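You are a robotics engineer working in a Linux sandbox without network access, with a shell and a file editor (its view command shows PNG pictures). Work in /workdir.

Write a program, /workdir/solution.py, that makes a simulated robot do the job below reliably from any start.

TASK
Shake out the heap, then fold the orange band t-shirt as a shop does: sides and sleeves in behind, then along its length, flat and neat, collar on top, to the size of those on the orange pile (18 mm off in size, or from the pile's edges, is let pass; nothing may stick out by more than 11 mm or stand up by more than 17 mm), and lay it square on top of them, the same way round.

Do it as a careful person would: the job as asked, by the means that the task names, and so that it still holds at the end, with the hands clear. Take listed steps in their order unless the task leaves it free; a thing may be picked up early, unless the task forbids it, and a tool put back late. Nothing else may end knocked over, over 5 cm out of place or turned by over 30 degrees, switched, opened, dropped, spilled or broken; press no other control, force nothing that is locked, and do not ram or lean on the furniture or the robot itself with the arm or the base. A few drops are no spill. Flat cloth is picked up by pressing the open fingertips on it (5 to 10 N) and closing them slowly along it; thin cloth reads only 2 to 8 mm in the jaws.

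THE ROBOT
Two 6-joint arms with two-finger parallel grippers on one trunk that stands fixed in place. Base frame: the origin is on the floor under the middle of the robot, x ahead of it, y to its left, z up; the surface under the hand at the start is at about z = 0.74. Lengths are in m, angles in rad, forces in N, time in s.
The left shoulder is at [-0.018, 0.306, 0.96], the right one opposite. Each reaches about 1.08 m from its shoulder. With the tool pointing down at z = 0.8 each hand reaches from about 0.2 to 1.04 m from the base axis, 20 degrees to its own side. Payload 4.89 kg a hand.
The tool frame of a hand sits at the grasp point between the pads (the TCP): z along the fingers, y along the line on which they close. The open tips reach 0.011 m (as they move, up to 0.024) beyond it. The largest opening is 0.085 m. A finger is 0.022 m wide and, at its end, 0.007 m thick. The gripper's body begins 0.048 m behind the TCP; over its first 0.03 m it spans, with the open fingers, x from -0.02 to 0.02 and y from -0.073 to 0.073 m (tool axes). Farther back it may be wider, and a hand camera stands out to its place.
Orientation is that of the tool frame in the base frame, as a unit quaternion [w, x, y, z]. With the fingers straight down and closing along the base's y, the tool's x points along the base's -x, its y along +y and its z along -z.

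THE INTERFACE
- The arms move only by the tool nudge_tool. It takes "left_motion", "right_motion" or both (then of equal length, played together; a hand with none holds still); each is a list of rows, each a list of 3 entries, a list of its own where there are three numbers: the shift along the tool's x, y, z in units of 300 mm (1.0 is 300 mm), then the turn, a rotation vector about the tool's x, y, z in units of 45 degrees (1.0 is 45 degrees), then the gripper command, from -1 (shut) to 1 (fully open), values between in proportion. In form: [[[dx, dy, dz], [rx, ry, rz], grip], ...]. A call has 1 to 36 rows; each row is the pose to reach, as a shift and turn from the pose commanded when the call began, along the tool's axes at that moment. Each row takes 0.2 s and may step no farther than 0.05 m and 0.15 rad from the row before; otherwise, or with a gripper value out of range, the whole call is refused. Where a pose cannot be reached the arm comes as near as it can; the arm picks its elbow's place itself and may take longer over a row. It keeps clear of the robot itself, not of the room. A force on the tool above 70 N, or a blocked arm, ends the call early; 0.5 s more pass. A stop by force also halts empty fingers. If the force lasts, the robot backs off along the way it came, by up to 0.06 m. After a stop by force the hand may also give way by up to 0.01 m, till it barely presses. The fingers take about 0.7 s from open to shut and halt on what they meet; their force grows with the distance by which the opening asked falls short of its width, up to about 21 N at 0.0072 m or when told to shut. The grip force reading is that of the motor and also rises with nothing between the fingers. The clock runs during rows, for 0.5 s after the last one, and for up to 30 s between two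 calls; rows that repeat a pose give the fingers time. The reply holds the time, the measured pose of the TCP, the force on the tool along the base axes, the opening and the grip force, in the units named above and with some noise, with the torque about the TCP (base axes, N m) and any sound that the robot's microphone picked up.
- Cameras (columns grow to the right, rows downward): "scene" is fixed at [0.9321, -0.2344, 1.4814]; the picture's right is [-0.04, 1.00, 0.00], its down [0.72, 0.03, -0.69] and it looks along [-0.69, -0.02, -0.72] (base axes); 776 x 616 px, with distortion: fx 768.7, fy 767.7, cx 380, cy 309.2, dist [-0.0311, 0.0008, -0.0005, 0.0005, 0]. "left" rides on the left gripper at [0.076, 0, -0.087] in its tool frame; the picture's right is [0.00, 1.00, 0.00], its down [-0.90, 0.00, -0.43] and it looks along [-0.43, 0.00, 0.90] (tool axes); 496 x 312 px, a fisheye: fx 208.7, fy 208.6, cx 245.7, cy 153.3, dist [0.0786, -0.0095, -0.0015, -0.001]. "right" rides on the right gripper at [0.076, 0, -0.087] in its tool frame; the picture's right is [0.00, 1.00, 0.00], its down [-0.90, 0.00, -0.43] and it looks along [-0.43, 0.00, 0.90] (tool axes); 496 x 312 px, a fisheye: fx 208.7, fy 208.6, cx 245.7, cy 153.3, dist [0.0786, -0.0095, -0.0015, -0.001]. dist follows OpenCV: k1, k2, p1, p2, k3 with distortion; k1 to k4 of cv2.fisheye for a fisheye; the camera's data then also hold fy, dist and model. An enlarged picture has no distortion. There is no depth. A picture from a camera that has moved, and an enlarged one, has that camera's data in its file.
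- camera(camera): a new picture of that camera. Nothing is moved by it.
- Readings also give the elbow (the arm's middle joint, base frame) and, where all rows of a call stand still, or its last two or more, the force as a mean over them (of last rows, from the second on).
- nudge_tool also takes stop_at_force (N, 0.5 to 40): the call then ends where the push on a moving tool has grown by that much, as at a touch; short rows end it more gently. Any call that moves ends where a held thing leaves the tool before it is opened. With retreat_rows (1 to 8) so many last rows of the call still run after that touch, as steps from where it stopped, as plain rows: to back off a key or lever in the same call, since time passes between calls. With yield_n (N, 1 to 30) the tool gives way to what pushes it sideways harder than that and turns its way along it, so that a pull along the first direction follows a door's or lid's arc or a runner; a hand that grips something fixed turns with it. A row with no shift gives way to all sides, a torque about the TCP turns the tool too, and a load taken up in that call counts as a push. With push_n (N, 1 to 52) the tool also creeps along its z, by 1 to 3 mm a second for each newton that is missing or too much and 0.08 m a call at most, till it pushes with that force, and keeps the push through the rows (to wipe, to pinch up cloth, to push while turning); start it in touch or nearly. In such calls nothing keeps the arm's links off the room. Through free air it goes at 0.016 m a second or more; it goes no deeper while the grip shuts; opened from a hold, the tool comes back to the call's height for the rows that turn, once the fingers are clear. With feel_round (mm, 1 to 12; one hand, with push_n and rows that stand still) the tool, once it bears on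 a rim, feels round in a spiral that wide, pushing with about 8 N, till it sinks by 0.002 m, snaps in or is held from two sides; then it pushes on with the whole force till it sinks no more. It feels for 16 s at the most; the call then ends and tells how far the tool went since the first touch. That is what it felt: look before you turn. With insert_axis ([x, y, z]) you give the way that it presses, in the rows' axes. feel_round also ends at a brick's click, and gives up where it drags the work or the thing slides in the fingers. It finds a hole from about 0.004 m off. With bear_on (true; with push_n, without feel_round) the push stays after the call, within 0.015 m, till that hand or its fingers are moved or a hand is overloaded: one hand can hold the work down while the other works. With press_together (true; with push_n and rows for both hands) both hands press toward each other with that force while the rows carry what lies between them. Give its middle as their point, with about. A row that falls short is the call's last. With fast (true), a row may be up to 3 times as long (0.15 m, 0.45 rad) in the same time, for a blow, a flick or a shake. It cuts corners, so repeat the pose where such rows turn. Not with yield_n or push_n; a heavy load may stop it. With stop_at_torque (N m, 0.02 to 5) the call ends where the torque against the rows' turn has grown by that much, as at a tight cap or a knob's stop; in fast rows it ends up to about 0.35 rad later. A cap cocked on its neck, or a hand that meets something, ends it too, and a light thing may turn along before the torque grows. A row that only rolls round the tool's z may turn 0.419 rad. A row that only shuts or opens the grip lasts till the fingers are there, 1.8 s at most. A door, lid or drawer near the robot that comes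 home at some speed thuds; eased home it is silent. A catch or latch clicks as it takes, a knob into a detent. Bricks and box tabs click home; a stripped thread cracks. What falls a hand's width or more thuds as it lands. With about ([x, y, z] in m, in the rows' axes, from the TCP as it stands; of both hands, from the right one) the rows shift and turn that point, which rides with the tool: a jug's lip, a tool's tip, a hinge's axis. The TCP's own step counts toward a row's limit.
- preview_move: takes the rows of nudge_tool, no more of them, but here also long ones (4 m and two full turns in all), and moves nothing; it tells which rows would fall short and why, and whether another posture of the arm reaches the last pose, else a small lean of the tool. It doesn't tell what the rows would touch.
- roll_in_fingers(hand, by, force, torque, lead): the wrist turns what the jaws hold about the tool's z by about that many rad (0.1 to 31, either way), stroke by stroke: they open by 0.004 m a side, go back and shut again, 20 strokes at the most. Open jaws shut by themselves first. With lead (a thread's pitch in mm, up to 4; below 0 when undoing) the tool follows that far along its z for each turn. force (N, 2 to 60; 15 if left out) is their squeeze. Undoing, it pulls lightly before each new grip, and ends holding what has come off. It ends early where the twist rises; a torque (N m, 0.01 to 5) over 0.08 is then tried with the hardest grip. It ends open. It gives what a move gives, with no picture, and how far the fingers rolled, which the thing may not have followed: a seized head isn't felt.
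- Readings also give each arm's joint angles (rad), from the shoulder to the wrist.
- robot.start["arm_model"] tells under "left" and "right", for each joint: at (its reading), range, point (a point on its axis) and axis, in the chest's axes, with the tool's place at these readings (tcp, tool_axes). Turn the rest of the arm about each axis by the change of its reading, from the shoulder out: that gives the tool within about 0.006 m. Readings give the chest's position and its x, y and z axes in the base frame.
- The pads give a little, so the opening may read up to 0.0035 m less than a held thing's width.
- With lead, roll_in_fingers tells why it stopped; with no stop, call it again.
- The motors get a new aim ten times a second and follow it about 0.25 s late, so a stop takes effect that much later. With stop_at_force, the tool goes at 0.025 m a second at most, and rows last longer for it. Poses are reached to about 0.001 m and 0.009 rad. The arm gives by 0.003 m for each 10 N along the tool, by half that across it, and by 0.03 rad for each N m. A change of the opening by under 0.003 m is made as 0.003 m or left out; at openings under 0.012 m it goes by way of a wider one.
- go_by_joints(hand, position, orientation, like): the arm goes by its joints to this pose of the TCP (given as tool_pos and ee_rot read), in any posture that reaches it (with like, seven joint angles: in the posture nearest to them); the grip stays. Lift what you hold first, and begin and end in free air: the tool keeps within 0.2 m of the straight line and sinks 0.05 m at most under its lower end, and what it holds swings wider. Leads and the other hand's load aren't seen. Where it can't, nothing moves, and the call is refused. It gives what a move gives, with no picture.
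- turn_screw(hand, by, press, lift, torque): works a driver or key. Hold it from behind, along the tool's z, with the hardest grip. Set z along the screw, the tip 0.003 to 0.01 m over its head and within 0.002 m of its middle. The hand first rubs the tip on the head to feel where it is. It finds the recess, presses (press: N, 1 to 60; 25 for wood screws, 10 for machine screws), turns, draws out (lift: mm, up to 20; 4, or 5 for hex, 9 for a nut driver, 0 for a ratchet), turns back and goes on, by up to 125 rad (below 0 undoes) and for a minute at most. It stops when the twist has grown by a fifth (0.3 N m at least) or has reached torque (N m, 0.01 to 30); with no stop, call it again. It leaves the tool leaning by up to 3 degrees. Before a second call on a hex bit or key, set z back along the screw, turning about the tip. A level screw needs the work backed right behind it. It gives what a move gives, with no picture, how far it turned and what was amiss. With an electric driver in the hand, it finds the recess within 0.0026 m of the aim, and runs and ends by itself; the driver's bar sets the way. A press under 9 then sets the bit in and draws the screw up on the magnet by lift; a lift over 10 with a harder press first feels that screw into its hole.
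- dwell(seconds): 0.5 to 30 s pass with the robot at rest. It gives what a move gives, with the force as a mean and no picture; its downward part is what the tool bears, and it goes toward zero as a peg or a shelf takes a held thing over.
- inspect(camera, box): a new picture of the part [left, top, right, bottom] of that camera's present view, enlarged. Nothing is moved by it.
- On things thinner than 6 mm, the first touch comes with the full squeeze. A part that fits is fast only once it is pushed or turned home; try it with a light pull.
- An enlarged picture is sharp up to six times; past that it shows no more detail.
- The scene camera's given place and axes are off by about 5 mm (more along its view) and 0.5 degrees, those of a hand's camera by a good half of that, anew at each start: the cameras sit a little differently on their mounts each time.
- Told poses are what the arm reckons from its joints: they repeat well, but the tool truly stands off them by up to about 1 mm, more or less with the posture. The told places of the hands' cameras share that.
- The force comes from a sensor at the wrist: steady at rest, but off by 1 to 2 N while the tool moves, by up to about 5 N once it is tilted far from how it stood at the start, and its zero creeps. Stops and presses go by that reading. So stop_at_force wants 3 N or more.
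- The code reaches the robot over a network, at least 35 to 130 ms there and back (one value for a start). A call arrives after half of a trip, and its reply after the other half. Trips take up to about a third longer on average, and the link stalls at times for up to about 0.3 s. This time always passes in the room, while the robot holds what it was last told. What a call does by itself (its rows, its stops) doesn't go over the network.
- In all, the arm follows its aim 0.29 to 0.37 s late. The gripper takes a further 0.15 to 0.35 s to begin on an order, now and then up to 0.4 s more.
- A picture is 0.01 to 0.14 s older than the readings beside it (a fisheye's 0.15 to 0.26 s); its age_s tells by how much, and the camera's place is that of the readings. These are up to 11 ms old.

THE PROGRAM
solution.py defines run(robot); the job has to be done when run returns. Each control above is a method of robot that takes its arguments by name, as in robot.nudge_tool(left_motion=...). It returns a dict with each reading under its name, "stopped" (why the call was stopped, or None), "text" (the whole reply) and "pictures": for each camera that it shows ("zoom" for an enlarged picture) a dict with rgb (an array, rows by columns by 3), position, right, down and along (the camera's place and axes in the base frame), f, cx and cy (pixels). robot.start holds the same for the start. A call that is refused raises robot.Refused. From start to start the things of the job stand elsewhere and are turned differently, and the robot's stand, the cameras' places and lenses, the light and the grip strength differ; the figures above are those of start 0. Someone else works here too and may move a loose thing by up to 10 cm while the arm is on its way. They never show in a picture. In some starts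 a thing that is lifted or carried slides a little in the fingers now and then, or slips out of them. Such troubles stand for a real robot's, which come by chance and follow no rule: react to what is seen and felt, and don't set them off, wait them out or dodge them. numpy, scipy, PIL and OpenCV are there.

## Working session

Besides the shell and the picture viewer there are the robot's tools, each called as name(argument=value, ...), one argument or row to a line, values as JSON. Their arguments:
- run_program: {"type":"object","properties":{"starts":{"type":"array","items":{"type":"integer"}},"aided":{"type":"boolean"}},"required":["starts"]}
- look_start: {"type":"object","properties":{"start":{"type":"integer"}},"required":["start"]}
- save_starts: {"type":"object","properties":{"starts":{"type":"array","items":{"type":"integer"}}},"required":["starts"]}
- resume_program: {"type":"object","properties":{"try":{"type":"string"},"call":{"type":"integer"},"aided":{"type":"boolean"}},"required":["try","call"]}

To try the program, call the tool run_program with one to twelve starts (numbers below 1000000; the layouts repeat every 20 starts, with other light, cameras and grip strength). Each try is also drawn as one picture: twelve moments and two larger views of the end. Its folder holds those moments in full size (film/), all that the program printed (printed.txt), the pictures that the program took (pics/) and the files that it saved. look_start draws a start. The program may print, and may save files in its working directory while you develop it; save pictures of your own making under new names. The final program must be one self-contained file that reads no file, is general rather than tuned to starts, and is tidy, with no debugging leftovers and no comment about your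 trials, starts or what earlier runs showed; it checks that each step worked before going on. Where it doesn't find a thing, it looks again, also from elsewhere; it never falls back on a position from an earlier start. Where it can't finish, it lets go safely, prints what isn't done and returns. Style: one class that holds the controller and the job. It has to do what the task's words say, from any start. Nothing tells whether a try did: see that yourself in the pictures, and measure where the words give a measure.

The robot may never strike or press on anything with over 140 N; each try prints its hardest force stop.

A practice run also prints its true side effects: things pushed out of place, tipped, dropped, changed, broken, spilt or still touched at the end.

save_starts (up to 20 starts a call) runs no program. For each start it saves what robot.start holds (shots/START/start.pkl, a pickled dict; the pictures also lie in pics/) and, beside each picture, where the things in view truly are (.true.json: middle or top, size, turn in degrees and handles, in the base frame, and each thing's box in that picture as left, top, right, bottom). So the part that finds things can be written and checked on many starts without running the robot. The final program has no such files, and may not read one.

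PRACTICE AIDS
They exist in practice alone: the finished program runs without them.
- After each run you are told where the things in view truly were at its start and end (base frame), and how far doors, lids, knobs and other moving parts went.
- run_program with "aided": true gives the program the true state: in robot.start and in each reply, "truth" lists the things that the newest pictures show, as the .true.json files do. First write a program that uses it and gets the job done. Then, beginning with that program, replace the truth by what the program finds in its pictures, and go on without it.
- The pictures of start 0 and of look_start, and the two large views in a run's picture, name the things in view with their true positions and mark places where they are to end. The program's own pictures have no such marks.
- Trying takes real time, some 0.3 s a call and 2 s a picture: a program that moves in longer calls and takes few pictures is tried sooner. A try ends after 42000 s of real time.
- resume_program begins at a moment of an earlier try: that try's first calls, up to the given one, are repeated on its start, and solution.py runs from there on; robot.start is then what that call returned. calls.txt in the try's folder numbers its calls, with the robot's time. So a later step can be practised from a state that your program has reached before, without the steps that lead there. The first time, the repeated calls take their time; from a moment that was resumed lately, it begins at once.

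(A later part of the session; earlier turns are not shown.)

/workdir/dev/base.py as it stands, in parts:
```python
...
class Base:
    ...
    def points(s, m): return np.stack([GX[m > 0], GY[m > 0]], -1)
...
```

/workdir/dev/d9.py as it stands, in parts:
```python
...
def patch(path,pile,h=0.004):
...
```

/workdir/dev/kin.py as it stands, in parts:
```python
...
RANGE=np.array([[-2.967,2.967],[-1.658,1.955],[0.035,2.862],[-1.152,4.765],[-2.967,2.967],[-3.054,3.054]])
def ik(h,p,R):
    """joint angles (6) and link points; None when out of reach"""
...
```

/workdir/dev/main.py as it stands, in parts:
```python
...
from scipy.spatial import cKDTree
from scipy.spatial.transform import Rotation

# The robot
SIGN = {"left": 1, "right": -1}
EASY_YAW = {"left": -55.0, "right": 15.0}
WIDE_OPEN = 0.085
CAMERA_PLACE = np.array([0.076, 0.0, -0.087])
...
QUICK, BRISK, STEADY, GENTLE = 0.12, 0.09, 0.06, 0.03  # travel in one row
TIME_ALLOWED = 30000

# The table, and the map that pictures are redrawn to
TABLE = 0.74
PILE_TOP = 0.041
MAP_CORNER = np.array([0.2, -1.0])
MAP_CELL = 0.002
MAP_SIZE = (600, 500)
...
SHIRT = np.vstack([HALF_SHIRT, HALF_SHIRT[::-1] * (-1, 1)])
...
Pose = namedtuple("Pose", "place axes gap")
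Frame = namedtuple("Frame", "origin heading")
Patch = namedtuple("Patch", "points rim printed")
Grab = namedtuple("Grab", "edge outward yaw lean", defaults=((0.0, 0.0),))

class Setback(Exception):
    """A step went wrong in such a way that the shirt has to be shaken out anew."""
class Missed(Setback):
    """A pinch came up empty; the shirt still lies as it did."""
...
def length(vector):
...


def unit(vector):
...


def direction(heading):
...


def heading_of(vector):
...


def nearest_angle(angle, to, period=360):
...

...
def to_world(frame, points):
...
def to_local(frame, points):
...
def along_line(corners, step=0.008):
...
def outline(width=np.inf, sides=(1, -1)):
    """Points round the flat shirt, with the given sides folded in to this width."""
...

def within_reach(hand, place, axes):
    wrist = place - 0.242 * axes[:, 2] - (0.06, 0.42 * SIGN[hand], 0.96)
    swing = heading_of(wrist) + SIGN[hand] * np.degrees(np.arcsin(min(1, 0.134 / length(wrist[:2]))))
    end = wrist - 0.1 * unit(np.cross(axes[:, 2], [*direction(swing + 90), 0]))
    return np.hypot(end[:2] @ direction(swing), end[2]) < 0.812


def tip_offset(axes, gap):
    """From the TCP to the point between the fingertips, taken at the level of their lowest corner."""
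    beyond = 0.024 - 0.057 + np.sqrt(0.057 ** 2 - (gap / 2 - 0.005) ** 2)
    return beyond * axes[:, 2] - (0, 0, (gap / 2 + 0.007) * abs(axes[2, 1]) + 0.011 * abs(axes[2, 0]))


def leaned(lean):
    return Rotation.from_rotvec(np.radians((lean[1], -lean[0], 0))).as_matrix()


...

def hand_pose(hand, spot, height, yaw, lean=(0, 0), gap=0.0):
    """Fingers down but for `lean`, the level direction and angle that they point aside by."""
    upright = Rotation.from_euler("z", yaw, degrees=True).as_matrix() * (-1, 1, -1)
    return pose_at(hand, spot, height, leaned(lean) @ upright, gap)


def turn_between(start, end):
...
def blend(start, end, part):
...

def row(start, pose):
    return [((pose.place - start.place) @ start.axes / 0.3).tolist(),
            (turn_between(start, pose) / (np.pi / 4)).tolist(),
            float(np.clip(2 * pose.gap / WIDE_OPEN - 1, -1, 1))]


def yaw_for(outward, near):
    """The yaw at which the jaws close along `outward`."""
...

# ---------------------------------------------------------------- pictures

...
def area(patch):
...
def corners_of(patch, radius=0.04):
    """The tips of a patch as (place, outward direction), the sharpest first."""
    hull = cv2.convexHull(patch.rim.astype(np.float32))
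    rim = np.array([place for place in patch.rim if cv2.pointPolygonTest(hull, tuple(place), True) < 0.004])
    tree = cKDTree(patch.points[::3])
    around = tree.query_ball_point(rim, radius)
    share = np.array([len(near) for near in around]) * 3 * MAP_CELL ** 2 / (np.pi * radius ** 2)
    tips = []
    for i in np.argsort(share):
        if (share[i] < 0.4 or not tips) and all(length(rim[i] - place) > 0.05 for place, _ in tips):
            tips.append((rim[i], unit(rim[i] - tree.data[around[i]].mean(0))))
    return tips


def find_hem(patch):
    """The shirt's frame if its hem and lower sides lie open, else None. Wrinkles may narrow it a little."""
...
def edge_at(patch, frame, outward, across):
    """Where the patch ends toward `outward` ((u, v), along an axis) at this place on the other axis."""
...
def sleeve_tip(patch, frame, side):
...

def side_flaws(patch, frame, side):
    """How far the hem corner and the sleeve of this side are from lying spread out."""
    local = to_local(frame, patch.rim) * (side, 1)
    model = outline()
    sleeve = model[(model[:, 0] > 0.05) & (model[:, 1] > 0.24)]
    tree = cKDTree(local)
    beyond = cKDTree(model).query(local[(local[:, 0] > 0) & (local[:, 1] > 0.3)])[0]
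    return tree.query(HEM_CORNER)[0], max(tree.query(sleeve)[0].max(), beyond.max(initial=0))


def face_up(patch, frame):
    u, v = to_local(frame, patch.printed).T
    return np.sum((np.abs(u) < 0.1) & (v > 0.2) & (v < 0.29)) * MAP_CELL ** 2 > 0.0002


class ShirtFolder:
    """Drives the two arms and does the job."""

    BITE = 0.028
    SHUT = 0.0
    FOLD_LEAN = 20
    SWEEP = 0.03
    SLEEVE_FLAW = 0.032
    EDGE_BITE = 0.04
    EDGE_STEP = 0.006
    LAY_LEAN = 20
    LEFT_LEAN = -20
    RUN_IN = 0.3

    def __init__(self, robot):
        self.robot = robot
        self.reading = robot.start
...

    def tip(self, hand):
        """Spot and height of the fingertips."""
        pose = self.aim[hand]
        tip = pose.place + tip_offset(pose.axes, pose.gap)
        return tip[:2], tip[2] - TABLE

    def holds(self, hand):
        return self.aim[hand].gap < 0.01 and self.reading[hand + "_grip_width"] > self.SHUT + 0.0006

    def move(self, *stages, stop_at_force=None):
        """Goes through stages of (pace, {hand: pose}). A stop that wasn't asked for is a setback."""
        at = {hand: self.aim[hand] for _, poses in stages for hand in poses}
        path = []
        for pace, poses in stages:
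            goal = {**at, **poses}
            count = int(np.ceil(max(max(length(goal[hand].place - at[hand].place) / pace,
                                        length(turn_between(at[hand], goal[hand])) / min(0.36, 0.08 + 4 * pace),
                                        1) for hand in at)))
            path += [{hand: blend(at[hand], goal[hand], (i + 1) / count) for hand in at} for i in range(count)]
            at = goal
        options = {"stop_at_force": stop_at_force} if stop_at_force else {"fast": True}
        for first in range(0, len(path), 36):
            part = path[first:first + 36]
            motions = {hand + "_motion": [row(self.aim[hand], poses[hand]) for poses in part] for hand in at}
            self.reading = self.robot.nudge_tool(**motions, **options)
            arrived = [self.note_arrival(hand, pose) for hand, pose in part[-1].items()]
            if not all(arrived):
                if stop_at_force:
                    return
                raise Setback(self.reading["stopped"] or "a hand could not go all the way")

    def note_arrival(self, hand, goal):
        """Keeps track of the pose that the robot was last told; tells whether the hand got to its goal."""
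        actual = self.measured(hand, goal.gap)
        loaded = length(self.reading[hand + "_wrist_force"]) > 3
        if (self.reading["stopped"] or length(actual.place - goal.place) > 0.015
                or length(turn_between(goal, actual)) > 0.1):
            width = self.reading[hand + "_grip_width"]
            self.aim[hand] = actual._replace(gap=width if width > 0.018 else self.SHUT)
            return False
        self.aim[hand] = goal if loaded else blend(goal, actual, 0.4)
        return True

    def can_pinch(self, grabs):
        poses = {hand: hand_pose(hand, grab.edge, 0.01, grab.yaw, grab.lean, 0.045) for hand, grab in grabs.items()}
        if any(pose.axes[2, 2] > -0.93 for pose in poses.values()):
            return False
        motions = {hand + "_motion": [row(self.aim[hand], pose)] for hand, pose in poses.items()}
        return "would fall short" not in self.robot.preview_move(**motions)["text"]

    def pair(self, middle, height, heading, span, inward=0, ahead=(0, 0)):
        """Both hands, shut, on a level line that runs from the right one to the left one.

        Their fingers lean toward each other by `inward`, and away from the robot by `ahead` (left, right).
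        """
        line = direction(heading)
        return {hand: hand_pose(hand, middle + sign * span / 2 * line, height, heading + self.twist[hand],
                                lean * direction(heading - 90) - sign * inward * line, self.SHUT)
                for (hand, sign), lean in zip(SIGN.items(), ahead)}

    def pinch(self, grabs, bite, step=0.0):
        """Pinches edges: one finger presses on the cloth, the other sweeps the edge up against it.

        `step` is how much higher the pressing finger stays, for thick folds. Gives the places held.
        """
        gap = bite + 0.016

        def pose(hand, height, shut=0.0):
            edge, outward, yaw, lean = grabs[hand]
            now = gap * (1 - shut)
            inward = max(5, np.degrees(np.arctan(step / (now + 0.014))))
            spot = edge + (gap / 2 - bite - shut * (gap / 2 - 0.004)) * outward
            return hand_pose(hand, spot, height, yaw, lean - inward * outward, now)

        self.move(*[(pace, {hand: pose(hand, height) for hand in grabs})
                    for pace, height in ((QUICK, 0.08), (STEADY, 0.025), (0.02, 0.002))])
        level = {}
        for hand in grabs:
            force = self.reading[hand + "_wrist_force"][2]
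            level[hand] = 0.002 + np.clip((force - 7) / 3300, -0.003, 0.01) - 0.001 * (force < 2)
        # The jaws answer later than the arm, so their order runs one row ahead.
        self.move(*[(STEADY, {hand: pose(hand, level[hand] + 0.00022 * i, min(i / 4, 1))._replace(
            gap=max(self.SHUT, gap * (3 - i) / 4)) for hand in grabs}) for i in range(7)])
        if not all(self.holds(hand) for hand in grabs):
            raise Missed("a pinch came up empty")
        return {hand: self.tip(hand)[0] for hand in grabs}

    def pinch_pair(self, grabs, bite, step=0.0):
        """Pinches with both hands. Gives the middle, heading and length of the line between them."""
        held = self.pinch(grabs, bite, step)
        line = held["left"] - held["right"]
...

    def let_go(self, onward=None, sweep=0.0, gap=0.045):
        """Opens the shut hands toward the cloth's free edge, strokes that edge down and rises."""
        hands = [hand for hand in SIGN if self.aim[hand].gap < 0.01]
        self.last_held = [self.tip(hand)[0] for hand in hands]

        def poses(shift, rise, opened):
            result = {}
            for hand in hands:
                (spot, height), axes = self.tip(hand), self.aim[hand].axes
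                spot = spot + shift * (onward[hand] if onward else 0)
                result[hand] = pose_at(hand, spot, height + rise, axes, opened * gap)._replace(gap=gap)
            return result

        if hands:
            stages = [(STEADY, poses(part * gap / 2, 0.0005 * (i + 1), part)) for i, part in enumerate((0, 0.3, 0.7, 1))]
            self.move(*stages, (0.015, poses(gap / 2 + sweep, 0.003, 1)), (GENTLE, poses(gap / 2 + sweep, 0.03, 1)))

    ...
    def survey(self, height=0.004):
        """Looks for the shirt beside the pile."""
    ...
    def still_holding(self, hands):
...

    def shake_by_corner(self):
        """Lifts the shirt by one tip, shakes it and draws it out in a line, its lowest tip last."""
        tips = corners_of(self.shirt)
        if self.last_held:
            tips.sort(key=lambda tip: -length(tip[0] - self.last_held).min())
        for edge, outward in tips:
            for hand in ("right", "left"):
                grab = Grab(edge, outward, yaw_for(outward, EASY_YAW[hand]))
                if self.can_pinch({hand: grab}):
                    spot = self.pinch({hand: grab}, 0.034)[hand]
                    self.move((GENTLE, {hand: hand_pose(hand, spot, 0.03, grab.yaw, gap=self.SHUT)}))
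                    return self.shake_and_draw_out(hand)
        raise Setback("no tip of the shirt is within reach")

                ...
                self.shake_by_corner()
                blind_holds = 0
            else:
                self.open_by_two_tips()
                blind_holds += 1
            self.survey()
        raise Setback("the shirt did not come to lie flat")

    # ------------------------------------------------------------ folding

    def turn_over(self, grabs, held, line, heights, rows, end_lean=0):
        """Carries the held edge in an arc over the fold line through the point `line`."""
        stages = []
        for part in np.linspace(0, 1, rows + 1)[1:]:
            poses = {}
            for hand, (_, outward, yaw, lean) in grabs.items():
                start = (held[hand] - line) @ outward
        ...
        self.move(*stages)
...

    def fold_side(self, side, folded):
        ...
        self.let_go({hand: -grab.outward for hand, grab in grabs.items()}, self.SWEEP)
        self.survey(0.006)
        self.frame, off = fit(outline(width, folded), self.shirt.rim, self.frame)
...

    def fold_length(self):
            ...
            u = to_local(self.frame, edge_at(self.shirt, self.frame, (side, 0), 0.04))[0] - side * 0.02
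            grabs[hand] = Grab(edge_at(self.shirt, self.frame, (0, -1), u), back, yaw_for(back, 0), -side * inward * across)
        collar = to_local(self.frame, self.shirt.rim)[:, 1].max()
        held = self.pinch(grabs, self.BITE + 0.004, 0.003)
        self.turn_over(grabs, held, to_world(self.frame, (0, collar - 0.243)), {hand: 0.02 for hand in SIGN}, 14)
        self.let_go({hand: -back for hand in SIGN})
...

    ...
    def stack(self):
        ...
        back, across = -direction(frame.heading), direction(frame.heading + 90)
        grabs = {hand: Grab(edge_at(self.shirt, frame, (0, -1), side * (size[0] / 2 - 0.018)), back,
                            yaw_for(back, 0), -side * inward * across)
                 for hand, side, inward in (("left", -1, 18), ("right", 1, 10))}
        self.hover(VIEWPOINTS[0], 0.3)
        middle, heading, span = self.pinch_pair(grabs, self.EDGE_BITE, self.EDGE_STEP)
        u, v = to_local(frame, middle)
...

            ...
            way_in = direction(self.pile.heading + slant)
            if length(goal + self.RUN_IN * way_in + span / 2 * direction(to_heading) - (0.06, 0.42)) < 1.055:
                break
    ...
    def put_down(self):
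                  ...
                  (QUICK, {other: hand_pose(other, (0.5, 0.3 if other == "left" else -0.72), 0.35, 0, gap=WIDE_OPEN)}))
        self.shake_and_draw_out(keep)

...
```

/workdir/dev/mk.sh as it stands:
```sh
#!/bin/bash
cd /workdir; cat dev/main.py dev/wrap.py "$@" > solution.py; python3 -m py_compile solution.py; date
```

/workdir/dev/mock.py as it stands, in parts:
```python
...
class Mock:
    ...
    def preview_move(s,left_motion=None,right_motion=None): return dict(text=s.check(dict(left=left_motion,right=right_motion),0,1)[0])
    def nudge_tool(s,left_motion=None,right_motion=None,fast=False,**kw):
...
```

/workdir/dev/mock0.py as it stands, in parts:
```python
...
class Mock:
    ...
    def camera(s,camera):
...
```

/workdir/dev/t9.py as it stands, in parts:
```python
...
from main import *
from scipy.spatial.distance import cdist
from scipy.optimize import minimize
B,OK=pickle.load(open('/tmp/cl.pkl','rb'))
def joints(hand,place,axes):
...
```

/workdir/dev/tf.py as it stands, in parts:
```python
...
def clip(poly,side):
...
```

```bash
cd /workdir && cp dev/main.py dev/main_009.py && python3 - <<'EOF'
import re
s=open('dev/main.py').read()
def sub(a,b,new,incl=False):
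    global s
    i=s.index(a); j=s.index(b,i)
    s=s[:i]+new+s[j:]
def rep(a,b):
    global s
    assert s.count(a)==1,(a,s.count(a))
    s=s.replace(a,b)
rep("from scipy.spatial.transform import Rotation\n","from scipy.spatial.distance import cdist\nfrom scipy.spatial.transform import Rotation\n")
rep('EASY_YAW = {"left": -55.0, "right": 15.0}\n','''SHOULDER = {hand: np.array([0.06, 0.42 * sign, 0.96]) for hand, sign in SIGN.items()}
UPPER_ARM, FOREARM = 0.425, 0.392
LEAST_STRETCH, MOST_STRETCH = 0.17, 0.812
''')
rep("TIME_ALLOWED = 30000\n",'''TIME_ALLOWED = 30000

# An arm counts as a string of balls along its links: their shares in each joint, and their radii
BALLS = np.vstack([np.linspace(np.eye(9)[link], np.eye(9)[link + 1], count + 1)[1:]
                   for link, count in enumerate((2, 9, 3, 9, 2, 2, 4, 1))])
BALL_RADII = BALLS @ (0.065, 0.097, 0.123, 0.07, 0.05, 0.064, 0.051, 0.04, 0.02)
''')
rep('Grab = namedtuple("Grab", "edge outward yaw lean", defaults=((0.0, 0.0),))','Tip = namedtuple("Tip", "place outward")\nGrab = namedtuple("Grab", "anchor outward yaw lean gap step")')
sub("def within_reach(","def tip_offset(",'''def swing_to(hand, place):
    """The heading of the arm's plane with its wrist over this place."""
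    way = np.subtract(place[:2], SHOULDER[hand][:2])
    return heading_of(way) + SIGN[hand] * np.degrees(np.arcsin(min(1, 0.134 / length(way))))


def arm_joints(hand, pose):
    """The bends of the arm from the shoulder to the wrist, then the gripper's body and its camera."""
    shoulder, fingers = SHOULDER[hand], pose.axes[:, 2]
    wrist = pose.place - 0.242 * fingers
    ahead = np.append(direction(swing_to(hand, wrist)), 0)
    aside = np.array([-ahead[1], ahead[0], 0])
    knuckle = wrist - 0.1 * unit(np.cross(fingers, aside))
    end = knuckle - aside * ((knuckle - shoulder) @ aside)
    span = np.clip(length(end - shoulder), 0.05, MOST_STRETCH)
    rise = (np.arctan2(end[2] - shoulder[2], (end - shoulder) @ ahead)
            + np.arccos((span ** 2 + UPPER_ARM ** 2 - FOREARM ** 2) / (2 * UPPER_ARM * span)))
    elbow = shoulder + UPPER_ARM * (np.cos(rise) * ahead + (0, 0, np.sin(rise)))
    inward = -0.138 * SIGN[hand] * aside
    return np.array([shoulder, shoulder + inward, elbow + inward, elbow, end, knuckle, wrist,
                     pose.place - 0.07 * fingers, pose.place + pose.axes @ CAMERA_PLACE])


def stretch(hand, pose):
    joints = arm_joints(hand, pose)
    return length(joints[4] - joints[0])


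def clearance(poses):
    left, right = (BALLS @ arm_joints(hand, poses[hand]) for hand in SIGN)
    return np.min(cdist(left, right) - BALL_RADII - BALL_RADII[:, None])


''')
sub("def leaned(","def hand_pose(",'''def fingertips(pose):
    """Spot and height of the fingertips."""
    tip = pose.place + tip_offset(pose.axes, pose.gap)
    return tip[:2], tip[2] - TABLE


def leaned(lean):
    return cv2.Rodrigues(np.radians((lean[1], -lean[0], 0.0)))[0]


def pose_at(hand, spot, height, axes, gap):
    """Fingertips over the spot, the tool leaned outward from these axes as far as reach needs."""
    outward = unit(np.subtract(spot, SHOULDER[hand][:2]))
    for more in range(0, 72, 2):
        turned = leaned(more * outward) @ axes
        pose = Pose(np.array([*spot, TABLE + height]) - tip_offset(turned, gap), turned, gap)
        if stretch(hand, pose) < MOST_STRETCH or turned[2, 2] > -0.35:
            break
    return pose


def kept_apart(poses):
    """The poses of both hands, the nearer one leaned about its fingertips to let the other arm pass."""
    near = min(poses, key=lambda hand: fingertips(poses[hand])[0][0])
    (spot, height), (_, axes, gap) = fingertips(poses[near]), poses[near]
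    flattest = np.cos(np.radians(np.interp(height, (0.01, 0.08, 0.2), (40, 60, 78))))
    options = [poses]
    for more in range(3, 80, 3):
        turned = leaned((0, -SIGN[near] * more)) @ axes
        if clearance(options[-1]) > 0 or -turned[2, 2] < flattest:
            break
        options.append({**poses, near: pose_at(near, spot, height, turned, gap)})
    return max(options, key=clearance) if len(options) > 1 else poses


''')
sub("def row(start","# ---------------------------------------------------------------- pictures",'''def steps_between(start, end, pace):
    """Evenly spaced poses of both hands, up to and with the last."""
    count = int(np.ceil(max(max(length(end[hand].place - start[hand].place) / pace,
                                length(turn_between(start[hand], end[hand])) / min(0.38, 0.08 + 4 * pace), 1)
                            for hand in SIGN)))
    return [{hand: blend(start[hand], end[hand], (i + 1) / count) for hand in SIGN} for i in range(count)]


def row(start, pose):
    return [((pose.place - start.place) @ start.axes / 0.3).tolist(),
            (turn_between(start, pose) / (np.pi / 4)).tolist(),
            float(np.clip(2 * pose.gap / WIDE_OPEN - 1, -1, 1))]


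def grab_at(hand, edge, outward, bite, lean=(0, 0), step=0.0, turn=0):
    """A pinch of so much of this edge. The hand's yaw leaves room for the turn that is to follow.

    One finger presses on the cloth at the anchor, `step` higher than the other on a thick fold.
    """
    yaw = nearest_angle(heading_of(outward) - 90, swing_to(hand, edge) - np.clip(turn / 2, -65, 65), 180)
    return Grab(edge - bite * outward, outward, yaw, np.array(lean, float), bite + 0.016, step)


def pinch_pose(hand, grab, height, shut=0.0):
    gap = grab.gap * (1 - shut)
    inward = max(5, np.degrees(np.arctan(grab.step / (gap + 0.014))))
    spot = grab.anchor + (gap / 2 + 0.004 * shut) * grab.outward
    return hand_pose(hand, spot, height, grab.yaw, grab.lean - inward * grab.outward, gap)


def plan_grabs(tips, turn=0, way=None):
    """Pinches of these tips, closing along `way` or as nearly so as the arms allow; None if there are none."""
    options = sorted(((swivel, slant) for swivel in range(-90, 91, 15) for slant in range(-32, 33, 8)),
                     key=lambda option: abs(option[0]) + 2 * abs(option[1]))
    grabs, poses = {}, {}
    for hand in sorted(tips, key=lambda hand: -tips[hand].place[0]):
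        place, outward = tips[hand]
        for swivel, slant in options:
            heading = heading_of(outward if way is None else way) + swivel
            closing = direction(heading)
            if closing @ outward < -0.01:
                continue
            grabs[hand] = grab_at(hand, place - 0.022 * outward + 0.02 * closing, closing, 0.028,
                                  slant * direction(heading + 90), turn=turn)
            pose = poses[hand] = pinch_pose(hand, grabs[hand], 0.0)
            if (0.03 < -pose.axes[:2, 2] @ closing < 0.16 and pose.axes[2, 2] < -0.82
                    and LEAST_STRETCH < stretch(hand, pose) and (len(poses) < 2 or clearance(poses) > 0)):
                break
        else:
            return None
    return grabs


''')
rep('''    """The tips of a patch as (place, outward direction), the sharpest first."""''','''    """The tips of a patch, the sharpest first."""''')
rep('''            tips.append((rim[i], unit(rim[i] - tree.data[around[i]].mean(0))))
    return tips
''','''            tips.append(Tip(rim[i], unit(rim[i] - tree.data[around[i]].mean(0))))
    return tips


def loose_end(patch):
    """The tab that pokes out most clearly between two notches of the rim; likely a cuff or a corner."""
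    before, after = patch.rim - np.roll(patch.rim, 7, 0), np.roll(patch.rim, -7, 0) - patch.rim
    bend = np.arctan2(before[:, 0] * after[:, 1] - before[:, 1] * after[:, 0], np.sum(before * after, 1))
    bend *= np.sign(bend.sum())
    notches = [np.max([-np.roll(bend, side * cells) for cells in range(20)], 0) for side in (1, -1)]
    place = patch.rim[np.argmax(np.minimum(bend, 2 * np.minimum(*notches)))]
    return Tip(place, unit(place - patch.points[length(patch.points - place) < 0.04].mean(0)))


def nearest_tips(tips, marks, within):
    """The tips at these two places, or None."""
    found = [min(tips, key=lambda tip: length(tip.place - mark)) for mark in marks]
    return found if all(length(tip.place - mark) < within for tip, mark in zip(found, marks)) else None


def draped_shirt(patch, held):
    """A shirt laid down from two hands lies folded along the line between them.

    Finds the line on the shirt that gives this patch, and so where the points of SHIRT lie; or None.
    """
    middle = np.mean(held, 0)
    frame = Frame(middle, nearest_angle(heading_of(held[0] - held[1]) + 90,
                                        heading_of(patch.points.mean(0) - middle), 180))
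    u, v = to_local(frame, patch.rim).T
    low, high = u[v < 0.05].min(initial=0), u[v < 0.05].max(initial=0)
    frame = frame._replace(origin=to_world(frame, ((low + high) / 2, 0)))

    def drawn(*shapes):
        mask = np.zeros((100, 140), np.uint8)
        for shape in shapes:
            cv2.fillPoly(mask, [np.round((shape + (0.35, 0)) / 0.005).astype(np.int32)], 1)
        return mask

    seen, best, found = drawn(to_local(frame, patch.rim)), 0.84, None
    ring = along_line(np.vstack([SHIRT, SHIRT[:1]]), 0.02)
    for a in ring[ring[:, 0] >= 0]:
        for b in ring[np.abs(length(ring - a) - max(0.2, high - low - 0.025)) < 0.05]:
            shape = to_local(Frame((a + b) / 2, heading_of(a - b) - 90), SHIRT) * ((high - low) / length(a - b), 0.92)
            mask = drawn(shape, shape * (1, -1))
            overlap = np.sum(mask & seen) / np.sum(mask | seen)
            if overlap > best:
                best, found = overlap, to_world(frame, np.column_stack([shape[:, 0], np.abs(shape[:, 1])]))
    return found
''')
sub("def side_flaws(","def face_up(",'''def flaws(patch, frame):
    """How far the patch is from the flat shirt: at the body and neck, at the sleeves, and sticking out."""
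    model, local = outline(), to_local(frame, patch.rim)
    off = cKDTree(local).query(model)[0]
    body = (model[:, 1] < 0.2) | (np.abs(model[:, 0]) < 0.11)
    beyond = max(-cv2.pointPolygonTest(SHIRT.astype(np.float32), (u, v), True) for u, v in local[::3] if v > 0.33 or v < 0.15) \\
        if local[:, 1].max() > 0.35 else 1.0
    return np.array([off[body].max(), off[~body].max(), beyond])


''')
rep("    SHUT = 0.0\n","")
rep("    SLEEVE_FLAW = 0.032\n","    FLAWS = (0.025, 0.1, 0.025)\n    SWING = (0.07, -0.5, 0.07)\n")
sub("    def tip(self, hand):","    def note_arrival(",'''    def tip(self, hand):
        return fingertips(self.aim[hand])

    def holds(self, hand):
        return self.aim[hand].gap < 0.01 and self.reading[hand + "_grip_width"] > 0.0006

    def path(self, stages):
        """The rows for stages of (pace, {hand: pose}); a hand that a stage leaves out stays."""
        rows = [dict(self.aim)]
        for pace, poses in stages:
            for step in steps_between(rows[-1], kept_apart({**rows[-1], **poses}), pace):
                rows += steps_between(rows[-1], kept_apart(step), min(0.145, 2 * pace))
        return rows[1:]

    def motions(self, rows):
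        return {hand + "_motion": [row(self.aim[hand], poses[hand]) for poses in rows] for hand in SIGN}

    def move(self, *stages, stop_at_force=None):
        """Goes through the stages. A stop that wasn't asked for is a setback."""
        rows = self.path(stages)
        options = {"stop_at_force": stop_at_force} if stop_at_force else {"fast": True}
        for first in range(0, len(rows), 36):
            part = rows[first:first + 36]
            self.reading = self.robot.nudge_tool(**self.motions(part), **options)
            arrived = [self.note_arrival(hand, pose) for hand, pose in part[-1].items()]
            if not all(arrived):
                if stop_at_force:
                    return
                raise Setback(self.reading["stopped"] or "a hand could not go all the way")

''')
sub("    def can_pinch(","    def let_go(",'''    def pair(self, middle, height, heading, span, inward=0, ahead=(0, 0)):
        """Both hands, shut, on a level line that runs from the right one to the left one.

        Their fingers lean toward each other by `inward`, and square to the line by `ahead` (left, right).
        """
        line, poses = direction(heading), {}
        for (hand, sign), lean in zip(SIGN.items(), ahead):
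            spot = middle + sign * span / 2 * line
            swing = swing_to(hand, spot)
            yaw = np.clip(heading + self.twist[hand], swing - 155, swing + 155)
            poses[hand] = hand_pose(hand, spot, height, yaw, lean * direction(heading - 90) - sign * inward * line)
        return poses

    def approach(self, grabs):
        return [(pace, {hand: pinch_pose(hand, grab, height) for hand, grab in grabs.items()})
                for pace, height in ((QUICK, 0.08), (STEADY, 0.025), (0.02, 0.002))]

    def can_pinch(self, grabs):
        return bool(grabs) and "would fall short" not in self.robot.preview_move(
            **self.motions(self.path(self.approach(grabs))[:36]))["text"]

    def pinch(self, grabs):
        """One finger presses on the cloth, the other sweeps its edge up against it. Gives the places held."""
        self.move(*self.approach(grabs))
        level = {}
        for hand in grabs:
            force = self.reading[hand + "_wrist_force"][2]
            level[hand] = 0.002 + np.clip((force - 7) / 3300, -0.003, 0.01) - 0.001 * (force < 2)
        # The jaws answer later than the arm, so their order runs one row ahead.
        self.move(*[(STEADY, {hand: pinch_pose(hand, grab, level[hand] + 0.00022 * i, min(i / 4, 1))._replace(
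            gap=max(0, grab.gap * (3 - i) / 4)) for hand, grab in grabs.items()}) for i in range(7)])
        if not all(self.holds(hand) for hand in grabs):
            raise Missed("a pinch came up empty")
        return {hand: self.tip(hand)[0] for hand in grabs}

    def pinch_pair(self, grabs):
        """Pinches with both hands. Gives the middle, heading and length of the line between them."""
        held = self.pinch(grabs)
        line = held["left"] - held["right"]
        heading = nearest_angle(heading_of(line), 90)
        self.twist = {hand: grab.yaw - heading for hand, grab in grabs.items()}
        return (held["left"] + held["right"]) / 2, heading, length(line)

''')
sub("    def shake_by_corner(","    # ------------------------------------------------------------ folding",'''    def shake_by_tip(self):
        """Lifts the shirt by one tip, shakes it and draws it out in a line, its lowest tip last."""
        tips = corners_of(self.shirt)
        if self.last_held:
            tips.sort(key=lambda tip: -length(tip.place - self.last_held).min())
        else:
            tips.insert(0, loose_end(self.shirt))
        for tip in tips:
            for hand in ("right", "left"):
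                grabs = plan_grabs({hand: tip})
                if self.can_pinch(grabs):
                    spot = self.pinch(grabs)[hand]
                    return self.shake_and_draw_out(hand, spot)
        raise Setback("no tip of the shirt is within reach")

    def shake_and_draw_out(self, hand, spot):
        start, end = np.array({"right": ((0.67, -0.02), (0.83, -0.61)), "left": ((0.45, -0.38), (0.88, -0.04))}[hand])
        top = np.array([0.6, -0.26])
        yaw = nearest_angle(heading_of(self.aim[hand].axes[:, 1]) - 90, swing_to(hand, top))

        def stage(pace, place, height):
            return pace, {hand: hand_pose(hand, place, height, yaw)}

        height = self.tip(hand)[1]
        shakes = [stage(0.14, top + (0.05, 0), 0.58), stage(0.14, top - (0.05, 0), 0.62)] * 2
        self.move(stage(GENTLE, spot, height + 0.028), stage(QUICK, (top + spot) / 2, max(0.35, height)),
                  stage(QUICK, top, 0.62), *shakes, stage(STEADY, top, 0.62))
        self.still_holding([hand])
        self.move(stage(STEADY, start, 0.61), stage(BRISK, 0.4 * start + 0.6 * end, 0.2), stage(STEADY, end, 0.02))
        self.let_go()

    def take_two(self, tips, to_heading, way=None):
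        """Pinches the two tips, each with the hand that makes for the smaller turn; None if out of reach."""
        def heading(pair):
            return nearest_angle(heading_of(pair[0].place - pair[1].place), 90)

        for pair in sorted((tips, tips[::-1]), key=lambda pair: abs(heading(pair) - to_heading)):
            grabs = plan_grabs(dict(zip(SIGN, pair)), to_heading - heading(pair), way)
            if abs(heading(pair) - 90) < 115 and self.can_pinch(grabs):
                return self.pinch_pair(grabs)
        return None

    def hang(self, held, over, height, to_heading, most):
        """Lifts what both hands hold till it hangs free, turning their line, and pulls it taut. Gives its span."""
        middle, heading, span = held
        parts = np.linspace(0, 1, 4 + int(abs(to_heading - heading) / 60))[1:]
        self.move((GENTLE, self.pair(middle, 0.03, heading, span)),
                  *[(BRISK, self.pair(middle + part * (over - middle), height * part ** 0.6,
                                      heading + part * (to_heading - heading), span)) for part in parts])
        self.still_holding(SIGN)
        self.move((0.01, self.pair(over, height, to_heading, max(most, span + 0.01))), stop_at_force=3)
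        self.still_holding(SIGN)
        return length(self.tip("left")[0] - self.tip("right")[0]) - 0.008

    def lay_away(self, span):
        """Shakes what hangs from both hands and lays it out by drawing it away from the robot."""
        def stage(pace, x, height):
            return pace, self.pair(np.array([x, -0.28]), height, 75, span)

        drop = 0.35 if span > 0.47 else 0.46
        self.move(stage(QUICK, 0.53, 0.48), stage(QUICK, 0.43, 0.5), stage(STEADY, 0.36, 0.5),
                  stage(0.07, max(0.36, 0.75 - drop), drop + 0.01), stage(0.07, 0.76, 0.05), stage(GENTLE, 0.82, 0.008))
        self.still_holding(SIGN)
        self.let_go()

    def lay_by_tips(self, tips):
        """Stretches the shirt between two tips and lays it down again; tells whether it could."""
        held = self.take_two(tips, 75)
        if held:
            self.lay_away(self.hang(held, np.array([0.47, -0.28]), 0.5, 75, 0.6))
        return bool(held)

    def working_frame(self):
        """Where the shirt is folded: the collar to the right, clear of the pile."""
        tree = cKDTree(self.pile_rim)
        frames = [Frame(np.array([x, -0.02]), -90.0) for x in np.arange(0.67, 0.705, 0.01)]
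        return max(frames, key=lambda frame: min(0.04, tree.query(to_world(frame, outline()))[0].min()))

    def lay_by_hem(self, tips, turn_over):
        """Hangs the shirt from its hem corners and lays it out at the working place; tells whether it could."""
        way = direction(nearest_angle(heading_of(tips[0].place - tips[1].place) + 90,
                                      heading_of(tips[0].outward + tips[1].outward), 180))
        ways_round = [tips, tips[::-1]]
        ways_round.sort(key=lambda pair: direction(heading_of(pair[0].place - pair[1].place) + 90) @ way * (1 if turn_over else -1))
        held = None
        for pair in ways_round:
            heading = nearest_angle(heading_of(pair[0].place - pair[1].place), 90)
            grabs = plan_grabs(dict(zip(SIGN, pair)), 180 - heading, way)
            if abs(heading - 90) < 115 and self.can_pinch(grabs):
                held = self.pinch_pair(grabs)
                break
        if not held:
            return False
        x, y = self.working_frame().origin - (0, 0.02)
        span = self.hang(held, np.array([x - 0.03, -0.22]), 0.52, 130, 0.42)
        if not 0.26 < span < 0.38:
            self.lay_away(span)
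            return True

        def stage(pace, place, height, lean):
            return pace, self.pair(np.array([x, place]), height, 180, span, ahead=(-lean, 0))

        out, far, back = self.SWING
        self.move((BRISK, self.pair(np.array([x - 0.015, -0.2]), 0.52, 155, span)), stage(BRISK, -0.2, 0.52, 25),
                  stage(out, far, 0.5, 68), stage(back, -0.3, 0.25, 42), stage(back, y - 0.06, 0.045, 8),
                  stage(GENTLE, y, 0.006, 0))
        self.still_holding(SIGN)
        self.let_go({hand: direction(90) for hand in SIGN}, 0.008)
        return True

    def regrip(self):
        """Takes the shirt by the best two tips that lie open: hem, sleeves, or else the farthest apart."""
        tips = corners_of(self.shirt)
        shape = draped_shirt(self.shirt, self.last_held) if len(self.last_held) == 2 else None
        if self.frame:
            shape = to_world(self.frame, SHIRT)
        if shape is not None:
            hem = nearest_tips(tips, shape[[0, -1]], 0.05)
            if hem and 0.24 < length(hem[0].place - hem[1].place) < 0.38 and self.lay_by_hem(
                    hem, bool(self.frame) and face_up(self.shirt, self.frame)):
                return True
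            sleeves = nearest_tips(tips, shape[[3, -4]], 0.11)
            if sleeves and length(sleeves[0].place - sleeves[1].place) > 0.43 and self.lay_by_tips(sleeves):
                return True
        if len(self.last_held) == 2 and area(self.shirt) < 0.08:
            return False
        pairs = [(a, b) for i, a in enumerate(tips) for b in tips[:i] if length(a.place - b.place) > 0.4
                 and not all(any(length(tip.place - spot) < 0.09 for spot in self.last_held) for tip in (a, b))]
        pairs.sort(key=lambda pair: -length(pair[0].place - pair[1].place))
        return any(self.lay_by_tips(pair) for pair in pairs[:3])

    def lies_ready(self):
        if not self.frame or face_up(self.shirt, self.frame):
            return False
        astray = length(to_local(self.working_frame(), to_world(self.frame, SHIRT)) - SHIRT).max()
        return astray < 0.07 and np.all(flaws(self.shirt, self.frame) < self.FLAWS)

    def spread_out(self):
        """Regrips the shirt till it lies flat and face down at the working place."""
        regrips = 0
        for _ in range(16):
            self.frame = find_hem(self.shirt) if area(self.shirt) > 0.09 else None
            if self.lies_ready():
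                return
            if regrips < 6 and self.regrip():
                regrips += 1
            else:
                self.shake_by_tip()
                regrips = 0
            self.survey()
        raise Setback("the shirt did not come to lie flat")

''')
sub("    def turn_over(","        self.survey(0.006)",'''    def turn_over(self, grabs, line, heights, rows, end_lean=0):
        """Pinches an edge and carries it in an arc over the fold line through the point `line`."""
        held = self.pinch(grabs)
        stages = []
        for part in np.linspace(0, 1, rows + 1)[1:]:
            poses = {}
            for hand, grab in grabs.items():
                start = (held[hand] - line) @ grab.outward
                radius = start - 0.006 * part
                spot = held[hand] + (radius * np.cos(np.pi * part) - start) * grab.outward
                height = 0.004 + (heights[hand] - 0.004) * part + 0.8 * radius * np.sin(np.pi * part)
                lean = grab.lean + end_lean * min(1, 1.5 * part) * grab.outward
                poses[hand] = hand_pose(hand, spot, height, grab.yaw, lean)
            stages.append((STEADY, poses))
        self.move(*stages)
        self.still_holding(SIGN)

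    def fold_side(self, side, folded):
        """Folds one side with its sleeve onto the back."""
        width = 0.21
        outward = side * direction(self.frame.heading + 90)
        edges = edge_at(self.shirt, self.frame, (side, 0), 0.018), sleeve_tip(self.shirt, self.frame, side)
        grabs = {hand: grab_at(hand, edge, outward, self.BITE) for hand, edge in zip(SIGN, edges)}
        self.turn_over(grabs, to_world(self.frame, (side * width / 2, 0)),
                       {"left": 0.011, "right": 0.012 + 0.003 * len(folded)}, 11, self.FOLD_LEAN)
        self.let_go({hand: -outward for hand in SIGN}, self.SWEEP)
''')
rep('''            grabs[hand] = Grab(edge_at(self.shirt, self.frame, (0, -1), u), back, yaw_for(back, 0), -side * inward * across)
''','''            grabs[hand] = grab_at(hand, edge_at(self.shirt, self.frame, (0, -1), u), back, self.BITE + 0.004,
                                  -side * inward * across, 0.003)
''')
rep('''        held = self.pinch(grabs, self.BITE + 0.004, 0.003)
        self.turn_over(grabs, held, to''','''        self.turn_over(grabs, to''')
rep('''        grabs = {hand: Grab(edge_at(self.shirt, frame, (0, -1), side * (size[0] / 2 - 0.018)), back,
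                            yaw_for(back, 0), -side * inward * across)''','''        grabs = {hand: grab_at(hand, edge_at(self.shirt, frame, (0, -1), side * (size[0] / 2 - 0.018)), back,
                               self.EDGE_BITE, -side * inward * across, self.EDGE_STEP, -90)''')
rep("self.pinch_pair(grabs, self.EDGE_BITE, self.EDGE_STEP)","self.pinch_pair(grabs)")
rep("self.shake_and_draw_out(keep)","self.shake_and_draw_out(keep, self.tip(keep)[0])")
rep("else self.SHUT)","else 0.0)")
rep("- (0.06, 0.42)) < 1.055",'- SHOULDER["left"][:2]) < 1.055')
open('dev/main.py','w').write(s)
print([l for l in s.split('\n') if 'SHUT' in l or 'yaw_for' in l or 'EASY' in l])
EOF
cat > dev/t10.py <<'EOF'
import sys,numpy as np; sys.path.insert(0,'/workdir/dev')
from main import *
from kin import ik
for x in (0.67,0.70):
  for y,h in ((-0.2,0.52),(-0.35,0.51),(-0.45,0.5),(-0.5,0.5),(-0.53,0.5),(-0.4,0.37),(-0.3,0.25),(-0.2,0.15),(-0.1,0.045),(-0.04,0.006)):
    r=hand_pose('right',(x+0.16,y),h,0); o=[]
    for lean in range(0,80,10):
        l=hand_pose('left',(x-0.16,y),h,0,(0,-lean)); o.append(f"{1000*clearance(dict(left=l,right=r)):4.0f}/{np.degrees(np.arccos(-l.axes[2,2])):2.0f}{'' if stretch('left',l)<0.812 else '!'}")
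    print(x,y,h,' '.join(o))
EOF
python3 dev/t10.py
```

```text
[]
0.67 -0.2 0.52    4/12   16/13   26/20   34/30   40/40   46/50   51/60   55/70
0.67 -0.35 0.51  -67/32  -57/31  -48/33  -41/35  -36/40  -37/50  -37/60  -35/70
0.67 -0.45 0.5  -87/48  -84/47  -82/49  -76/49  -72/51  -65/52  -70/60  -73/70
0.67 -0.5 0.5  -85/58  -83/59  -86/60  -84/60  -84/62  -82/65  -78/65  -79/70
0.67 -0.53 0.5  -88/68  -76/69  -66/70  -61/70!  -62/70!  -61/70!  -59/71!  -57/70!
0.67 -0.4 0.37  -78/24  -62/25  -47/25  -35/30  -29/40  -19/50   -7/60    4/70
0.67 -0.3 0.25  -62/ 0  -34/10    2/20   37/30   74/40   87/50  101/60  115/70
0.67 -0.2 0.15  -12/ 0   24/10   60/20   98/30  137/40  164/50  181/60  169/70
0.67 -0.1 0.045   35/ 0   69/10  108/20  148/30  180/40  171/50  158/60  149/70
0.67 -0.04 0.006   49/ 0   85/10  125/20  162/30  174/40  167/50  160/60  157/70
0.7 -0.2 0.52   18/16   31/17   43/20   49/30   55/40   59/50   63/60   66/70
0.7 -0.35 0.51  -52/34  -43/35  -34/36  -24/37  -16/40  -19/50  -20/60  -21/70
0.7 -0.45 0.5  -60/50  -58/51  -54/52  -48/52  -43/54  -37/55  -35/60  -36/70
0.7 -0.5 0.5  -69/64  -57/63  -57/64  -55/66  -52/68  -49/70  -46/71!  -42/70!
0.7 -0.53 0.5  -83/70!  -67/71!  -54/70!  -54/70!  -53/70!  -50/70!  -48/71!  -44/70!
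0.7 -0.4 0.37  -77/28  -77/27  -75/29  -72/32  -68/40  -59/50  -47/60  -33/70
0.7 -0.3 0.25  -66/ 0  -41/10   -7/20   29/30   62/40   75/50   90/60  106/70
0.7 -0.2 0.15  -26/ 0   11/10   48/20   87/30  126/40  153/50  170/60  173/70
0.7 -0.1 0.045   19/ 0   55/10   94/20  136/30  177/40  179/50  166/60  154/70
0.7 -0.04 0.006   32/ 0   69/10  110/20  151/30  184/40  179/50  171/60  165/70
```

```bash
cd /workdir && cat > dev/t10.py <<'EOF'
import sys,numpy as np; sys.path.insert(0,'/workdir/dev')
from main import *
import kin
for x in (0.67,0.70):
  for y,h,ll in ((-0.2,0.52,25),(-0.35,0.51,50),(-0.45,0.5,62),(-0.5,0.5,68),(-0.53,0.5,70),(-0.4,0.37,55),(-0.3,0.25,42)):
    o=[]
    for lean in range(0,70,10):
        r=hand_pose('right',(x+0.16,y),h,0,(0,lean))
        l=hand_pose('left',(x-0.16,y),h,0,(0,-ll)); o.append(f"{1000*clearance(dict(left=l,right=r)):4.0f}({1000*kin.clearance(l.place,l.axes,r.place,r.axes):3.0f})/{np.degrees(np.arccos(-r.axes[2,2])):2.0f}")
    L,R=BALLS@arm_joints('left',l),BALLS@arm_joints('right',hand_pose('right',(x+0.16,y),h,0)); D=cdist(L,R)-BALL_RADII-BALL_RADII[:,None]
    print(x,y,h,' '.join(o),np.array(np.unravel_index(D.argmin(),D.shape)),round(stretch('left',l),3), np.round(kin.ik('left',l.place,l.axes)[0],1), np.round(kin.ik('right',r.place,r.axes)[0],1))
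EOF
python3 dev/t10.py
```

```text
0.67 -0.2 0.52   30( 97)/18   36(103)/21   41(108)/26   50(115)/34   59(121)/43   70(125)/51   76(131)/61 [31 10] 0.768 [0.6 0.5 0.7 1.5 1.2 0.7] [-0.2  0.8  0.3  0.8  0.5 -0.4]
0.67 -0.35 0.51  -37( 29)/12  -31( 36)/16  -23( 45)/24  -15( 56)/32   -3( 64)/42   11( 70)/52   22( 77)/62 [31 10] 0.75 [0.7 0.6 0.8 2.1 1.  0.9] [-0.4  0.8  0.3  0.6  0.6 -0.8]
0.67 -0.45 0.5  -71(-12)/10  -64( -3)/15  -68( -3)/23  -62(  8)/32  -50( 21)/41  -40( 31)/52  -19( 40)/62 [31 10] 0.78 [0.8 0.8 0.6 2.4 0.9 1.1] [-0.5  0.8  0.2  0.6  0.6 -1. ]
0.67 -0.5 0.5  -78(-23)/10  -80(-23)/15  -80(-19)/23  -77(-13)/32  -71( -3)/41  -59( 11)/51  -47( 25)/61 [31 10] 0.808 [0.8 1.  0.3 2.4 0.9 1.2] [-0.6  0.8  0.3  0.6  0.6 -1.1]Traceback (most recent call last):
  File "/workdir/dev/t10.py", line 11, in <module>
    print(x,y,h,' '.join(o),np.array(np.unravel_index(D.argmin(),D.shape)),round(stretch('left',l),3), np.round(kin.ik('left',l.place,l.axes)[0],1), np.round(kin.ik('right',r.place,r.axes)[0],1))
                                                                                                                ~~~~~~~~~~~~~~~~~~~~~~~~~~~~~^^^
TypeError: 'NoneType' object is not subscriptable
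```

```bash
cd /workdir && cat > dev/t11.py <<'EOF'
import sys,numpy as np,itertools; sys.path.insert(0,'/workdir/dev')
from main import *
import kin
def ok(h,p):
    q=kin.ik(h,p.place,p.axes); return q is not None and np.all(q[0]>kin.RANGE[:,0]) and np.all(q[0]<kin.RANGE[:,1]) and stretch(h,p)<0.812
for x,y,h in ((0.67,-0.45,0.48),(0.67,-0.5,0.48),(0.7,-0.5,0.48),(0.72,-0.47,0.48)):
  for lyaw in (0,-45,45,-90):
    Ls=[((a,d),hand_pose('left',(x-0.16,y),h,lyaw,a*direction(d))) for a in (55,65,75,85) for d in (-110,-90,-75,-60,-45)]
    Rs=[((a,d),hand_pose('right',(x+0.16,y),h,0,a*direction(d))) for a in (0,20,40,60,75) for d in ((0,) if a==0 else (0,30,60,90,120))]
    Ls=[(k,p,BALLS@arm_joints('left',p)) for k,p in Ls if ok('left',p)]; Rs=[(k,p,BALLS@arm_joints('right',p)) for k,p in Rs if ok('right',p)]
    res=sorted(((np.min(cdist(l[2],r[2])-BALL_RADII-BALL_RADII[:,None]),l[0],r[0],l[1],r[1]) for l in Ls for r in Rs),key=lambda t:-t[0])
    pick=[res[0]]+[next(t for t in res if t[2][0]<=m) for m in (60,40,20)]
    print(x,y,lyaw,' | '.join(f"{1000*c:.0f}({1000*kin.clearance(l.place,l.axes,r.place,r.axes):.0f}) L{a} R{b}" for c,a,b,l,r in pick))
EOF
python3 dev/t11.py
```

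```text
0.67 -0.45 0 107(108) L(85, -110) R(40, 30) | 107(108) L(85, -110) R(40, 30) | 107(108) L(85, -110) R(40, 30) | 69(128) L(85, -110) R(20, 0)
0.67 -0.45 -45 120(131) L(85, -90) R(40, 30) | 120(131) L(85, -90) R(40, 30) | 120(131) L(85, -90) R(40, 30) | 98(135) L(85, -110) R(20, 0)
0.67 -0.45 45 93(97) L(75, -110) R(40, 30) | 93(97) L(75, -110) R(40, 30) | 93(97) L(75, -110) R(40, 30) | 88(113) L(75, -110) R(20, 0)
0.67 -0.45 -90 121(132) L(85, -90) R(40, 30) | 121(132) L(85, -90) R(40, 30) | 121(132) L(85, -90) R(40, 30) | 111(123) L(75, -110) R(20, 0)
0.67 -0.5 0 84(95) L(85, -90) R(60, 30) | 84(95) L(85, -90) R(60, 30) | 72(83) L(85, -75) R(40, 0) | 35(90) L(85, -90) R(20, 0)
0.67 -0.5 -45 110(130) L(85, -90) R(40, 30) | 110(130) L(85, -90) R(40, 30) | 110(130) L(85, -90) R(40, 30) | 69(108) L(85, -90) R(20, 0)
0.67 -0.5 45 83(94) L(85, -90) R(60, 30) | 83(94) L(85, -90) R(60, 30) | 71(70) L(85, -75) R(40, 0) | 37(64) L(65, -90) R(20, 0)
0.67 -0.5 -90 114(131) L(85, -90) R(40, 30) | 114(131) L(85, -90) R(40, 30) | 114(131) L(85, -90) R(40, 30) | 70(118) L(85, -90) R(20, 0)
0.7 -0.5 0 86(97) L(85, -90) R(60, 30) | 86(97) L(85, -90) R(60, 30) | 72(83) L(85, -75) R(40, 0) | 18(73) L(85, -90) R(20, 0)
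0.7 -0.5 -45 102(118) L(75, -90) R(40, 30) | 102(118) L(75, -90) R(40, 30) | 102(118) L(75, -90) R(40, 30) | 50(89) L(75, -90) R(20, 0)
0.7 -0.5 45 77(88) L(75, -90) R(60, 30) | 77(88) L(75, -90) R(60, 30) | 71(70) L(85, -75) R(40, 0) | 25(80) L(75, -90) R(20, 0)
0.7 -0.5 -90 103(119) L(75, -90) R(40, 30) | 103(119) L(75, -90) R(40, 30) | 103(119) L(75, -90) R(40, 30) | 51(100) L(75, -90) R(20, 0)
0.72 -0.47 0 90(101) L(85, -90) R(60, 30) | 90(101) L(85, -90) R(60, 30) | 74(131) L(85, -90) R(40, 30) | 8(65) L(85, -90) R(20, 0)
0.72 -0.47 -45 117(131) L(85, -90) R(40, 30) | 117(131) L(85, -90) R(40, 30) | 117(131) L(85, -90) R(40, 30) | 51(105) L(85, -90) R(20, 0)
0.72 -0.47 45 88(99) L(85, -90) R(60, 30) | 88(99) L(85, -90) R(60, 30) | 75(124) L(85, -90) R(40, 30) | 26(76) L(65, -90) R(20, 0)
0.72 -0.47 -90 120(132) L(85, -90) R(40, 30) | 120(132) L(85, -90) R(40, 30) | 120(132) L(85, -90) R(40, 30) | 56(100) L(85, -90) R(20, 0)
```

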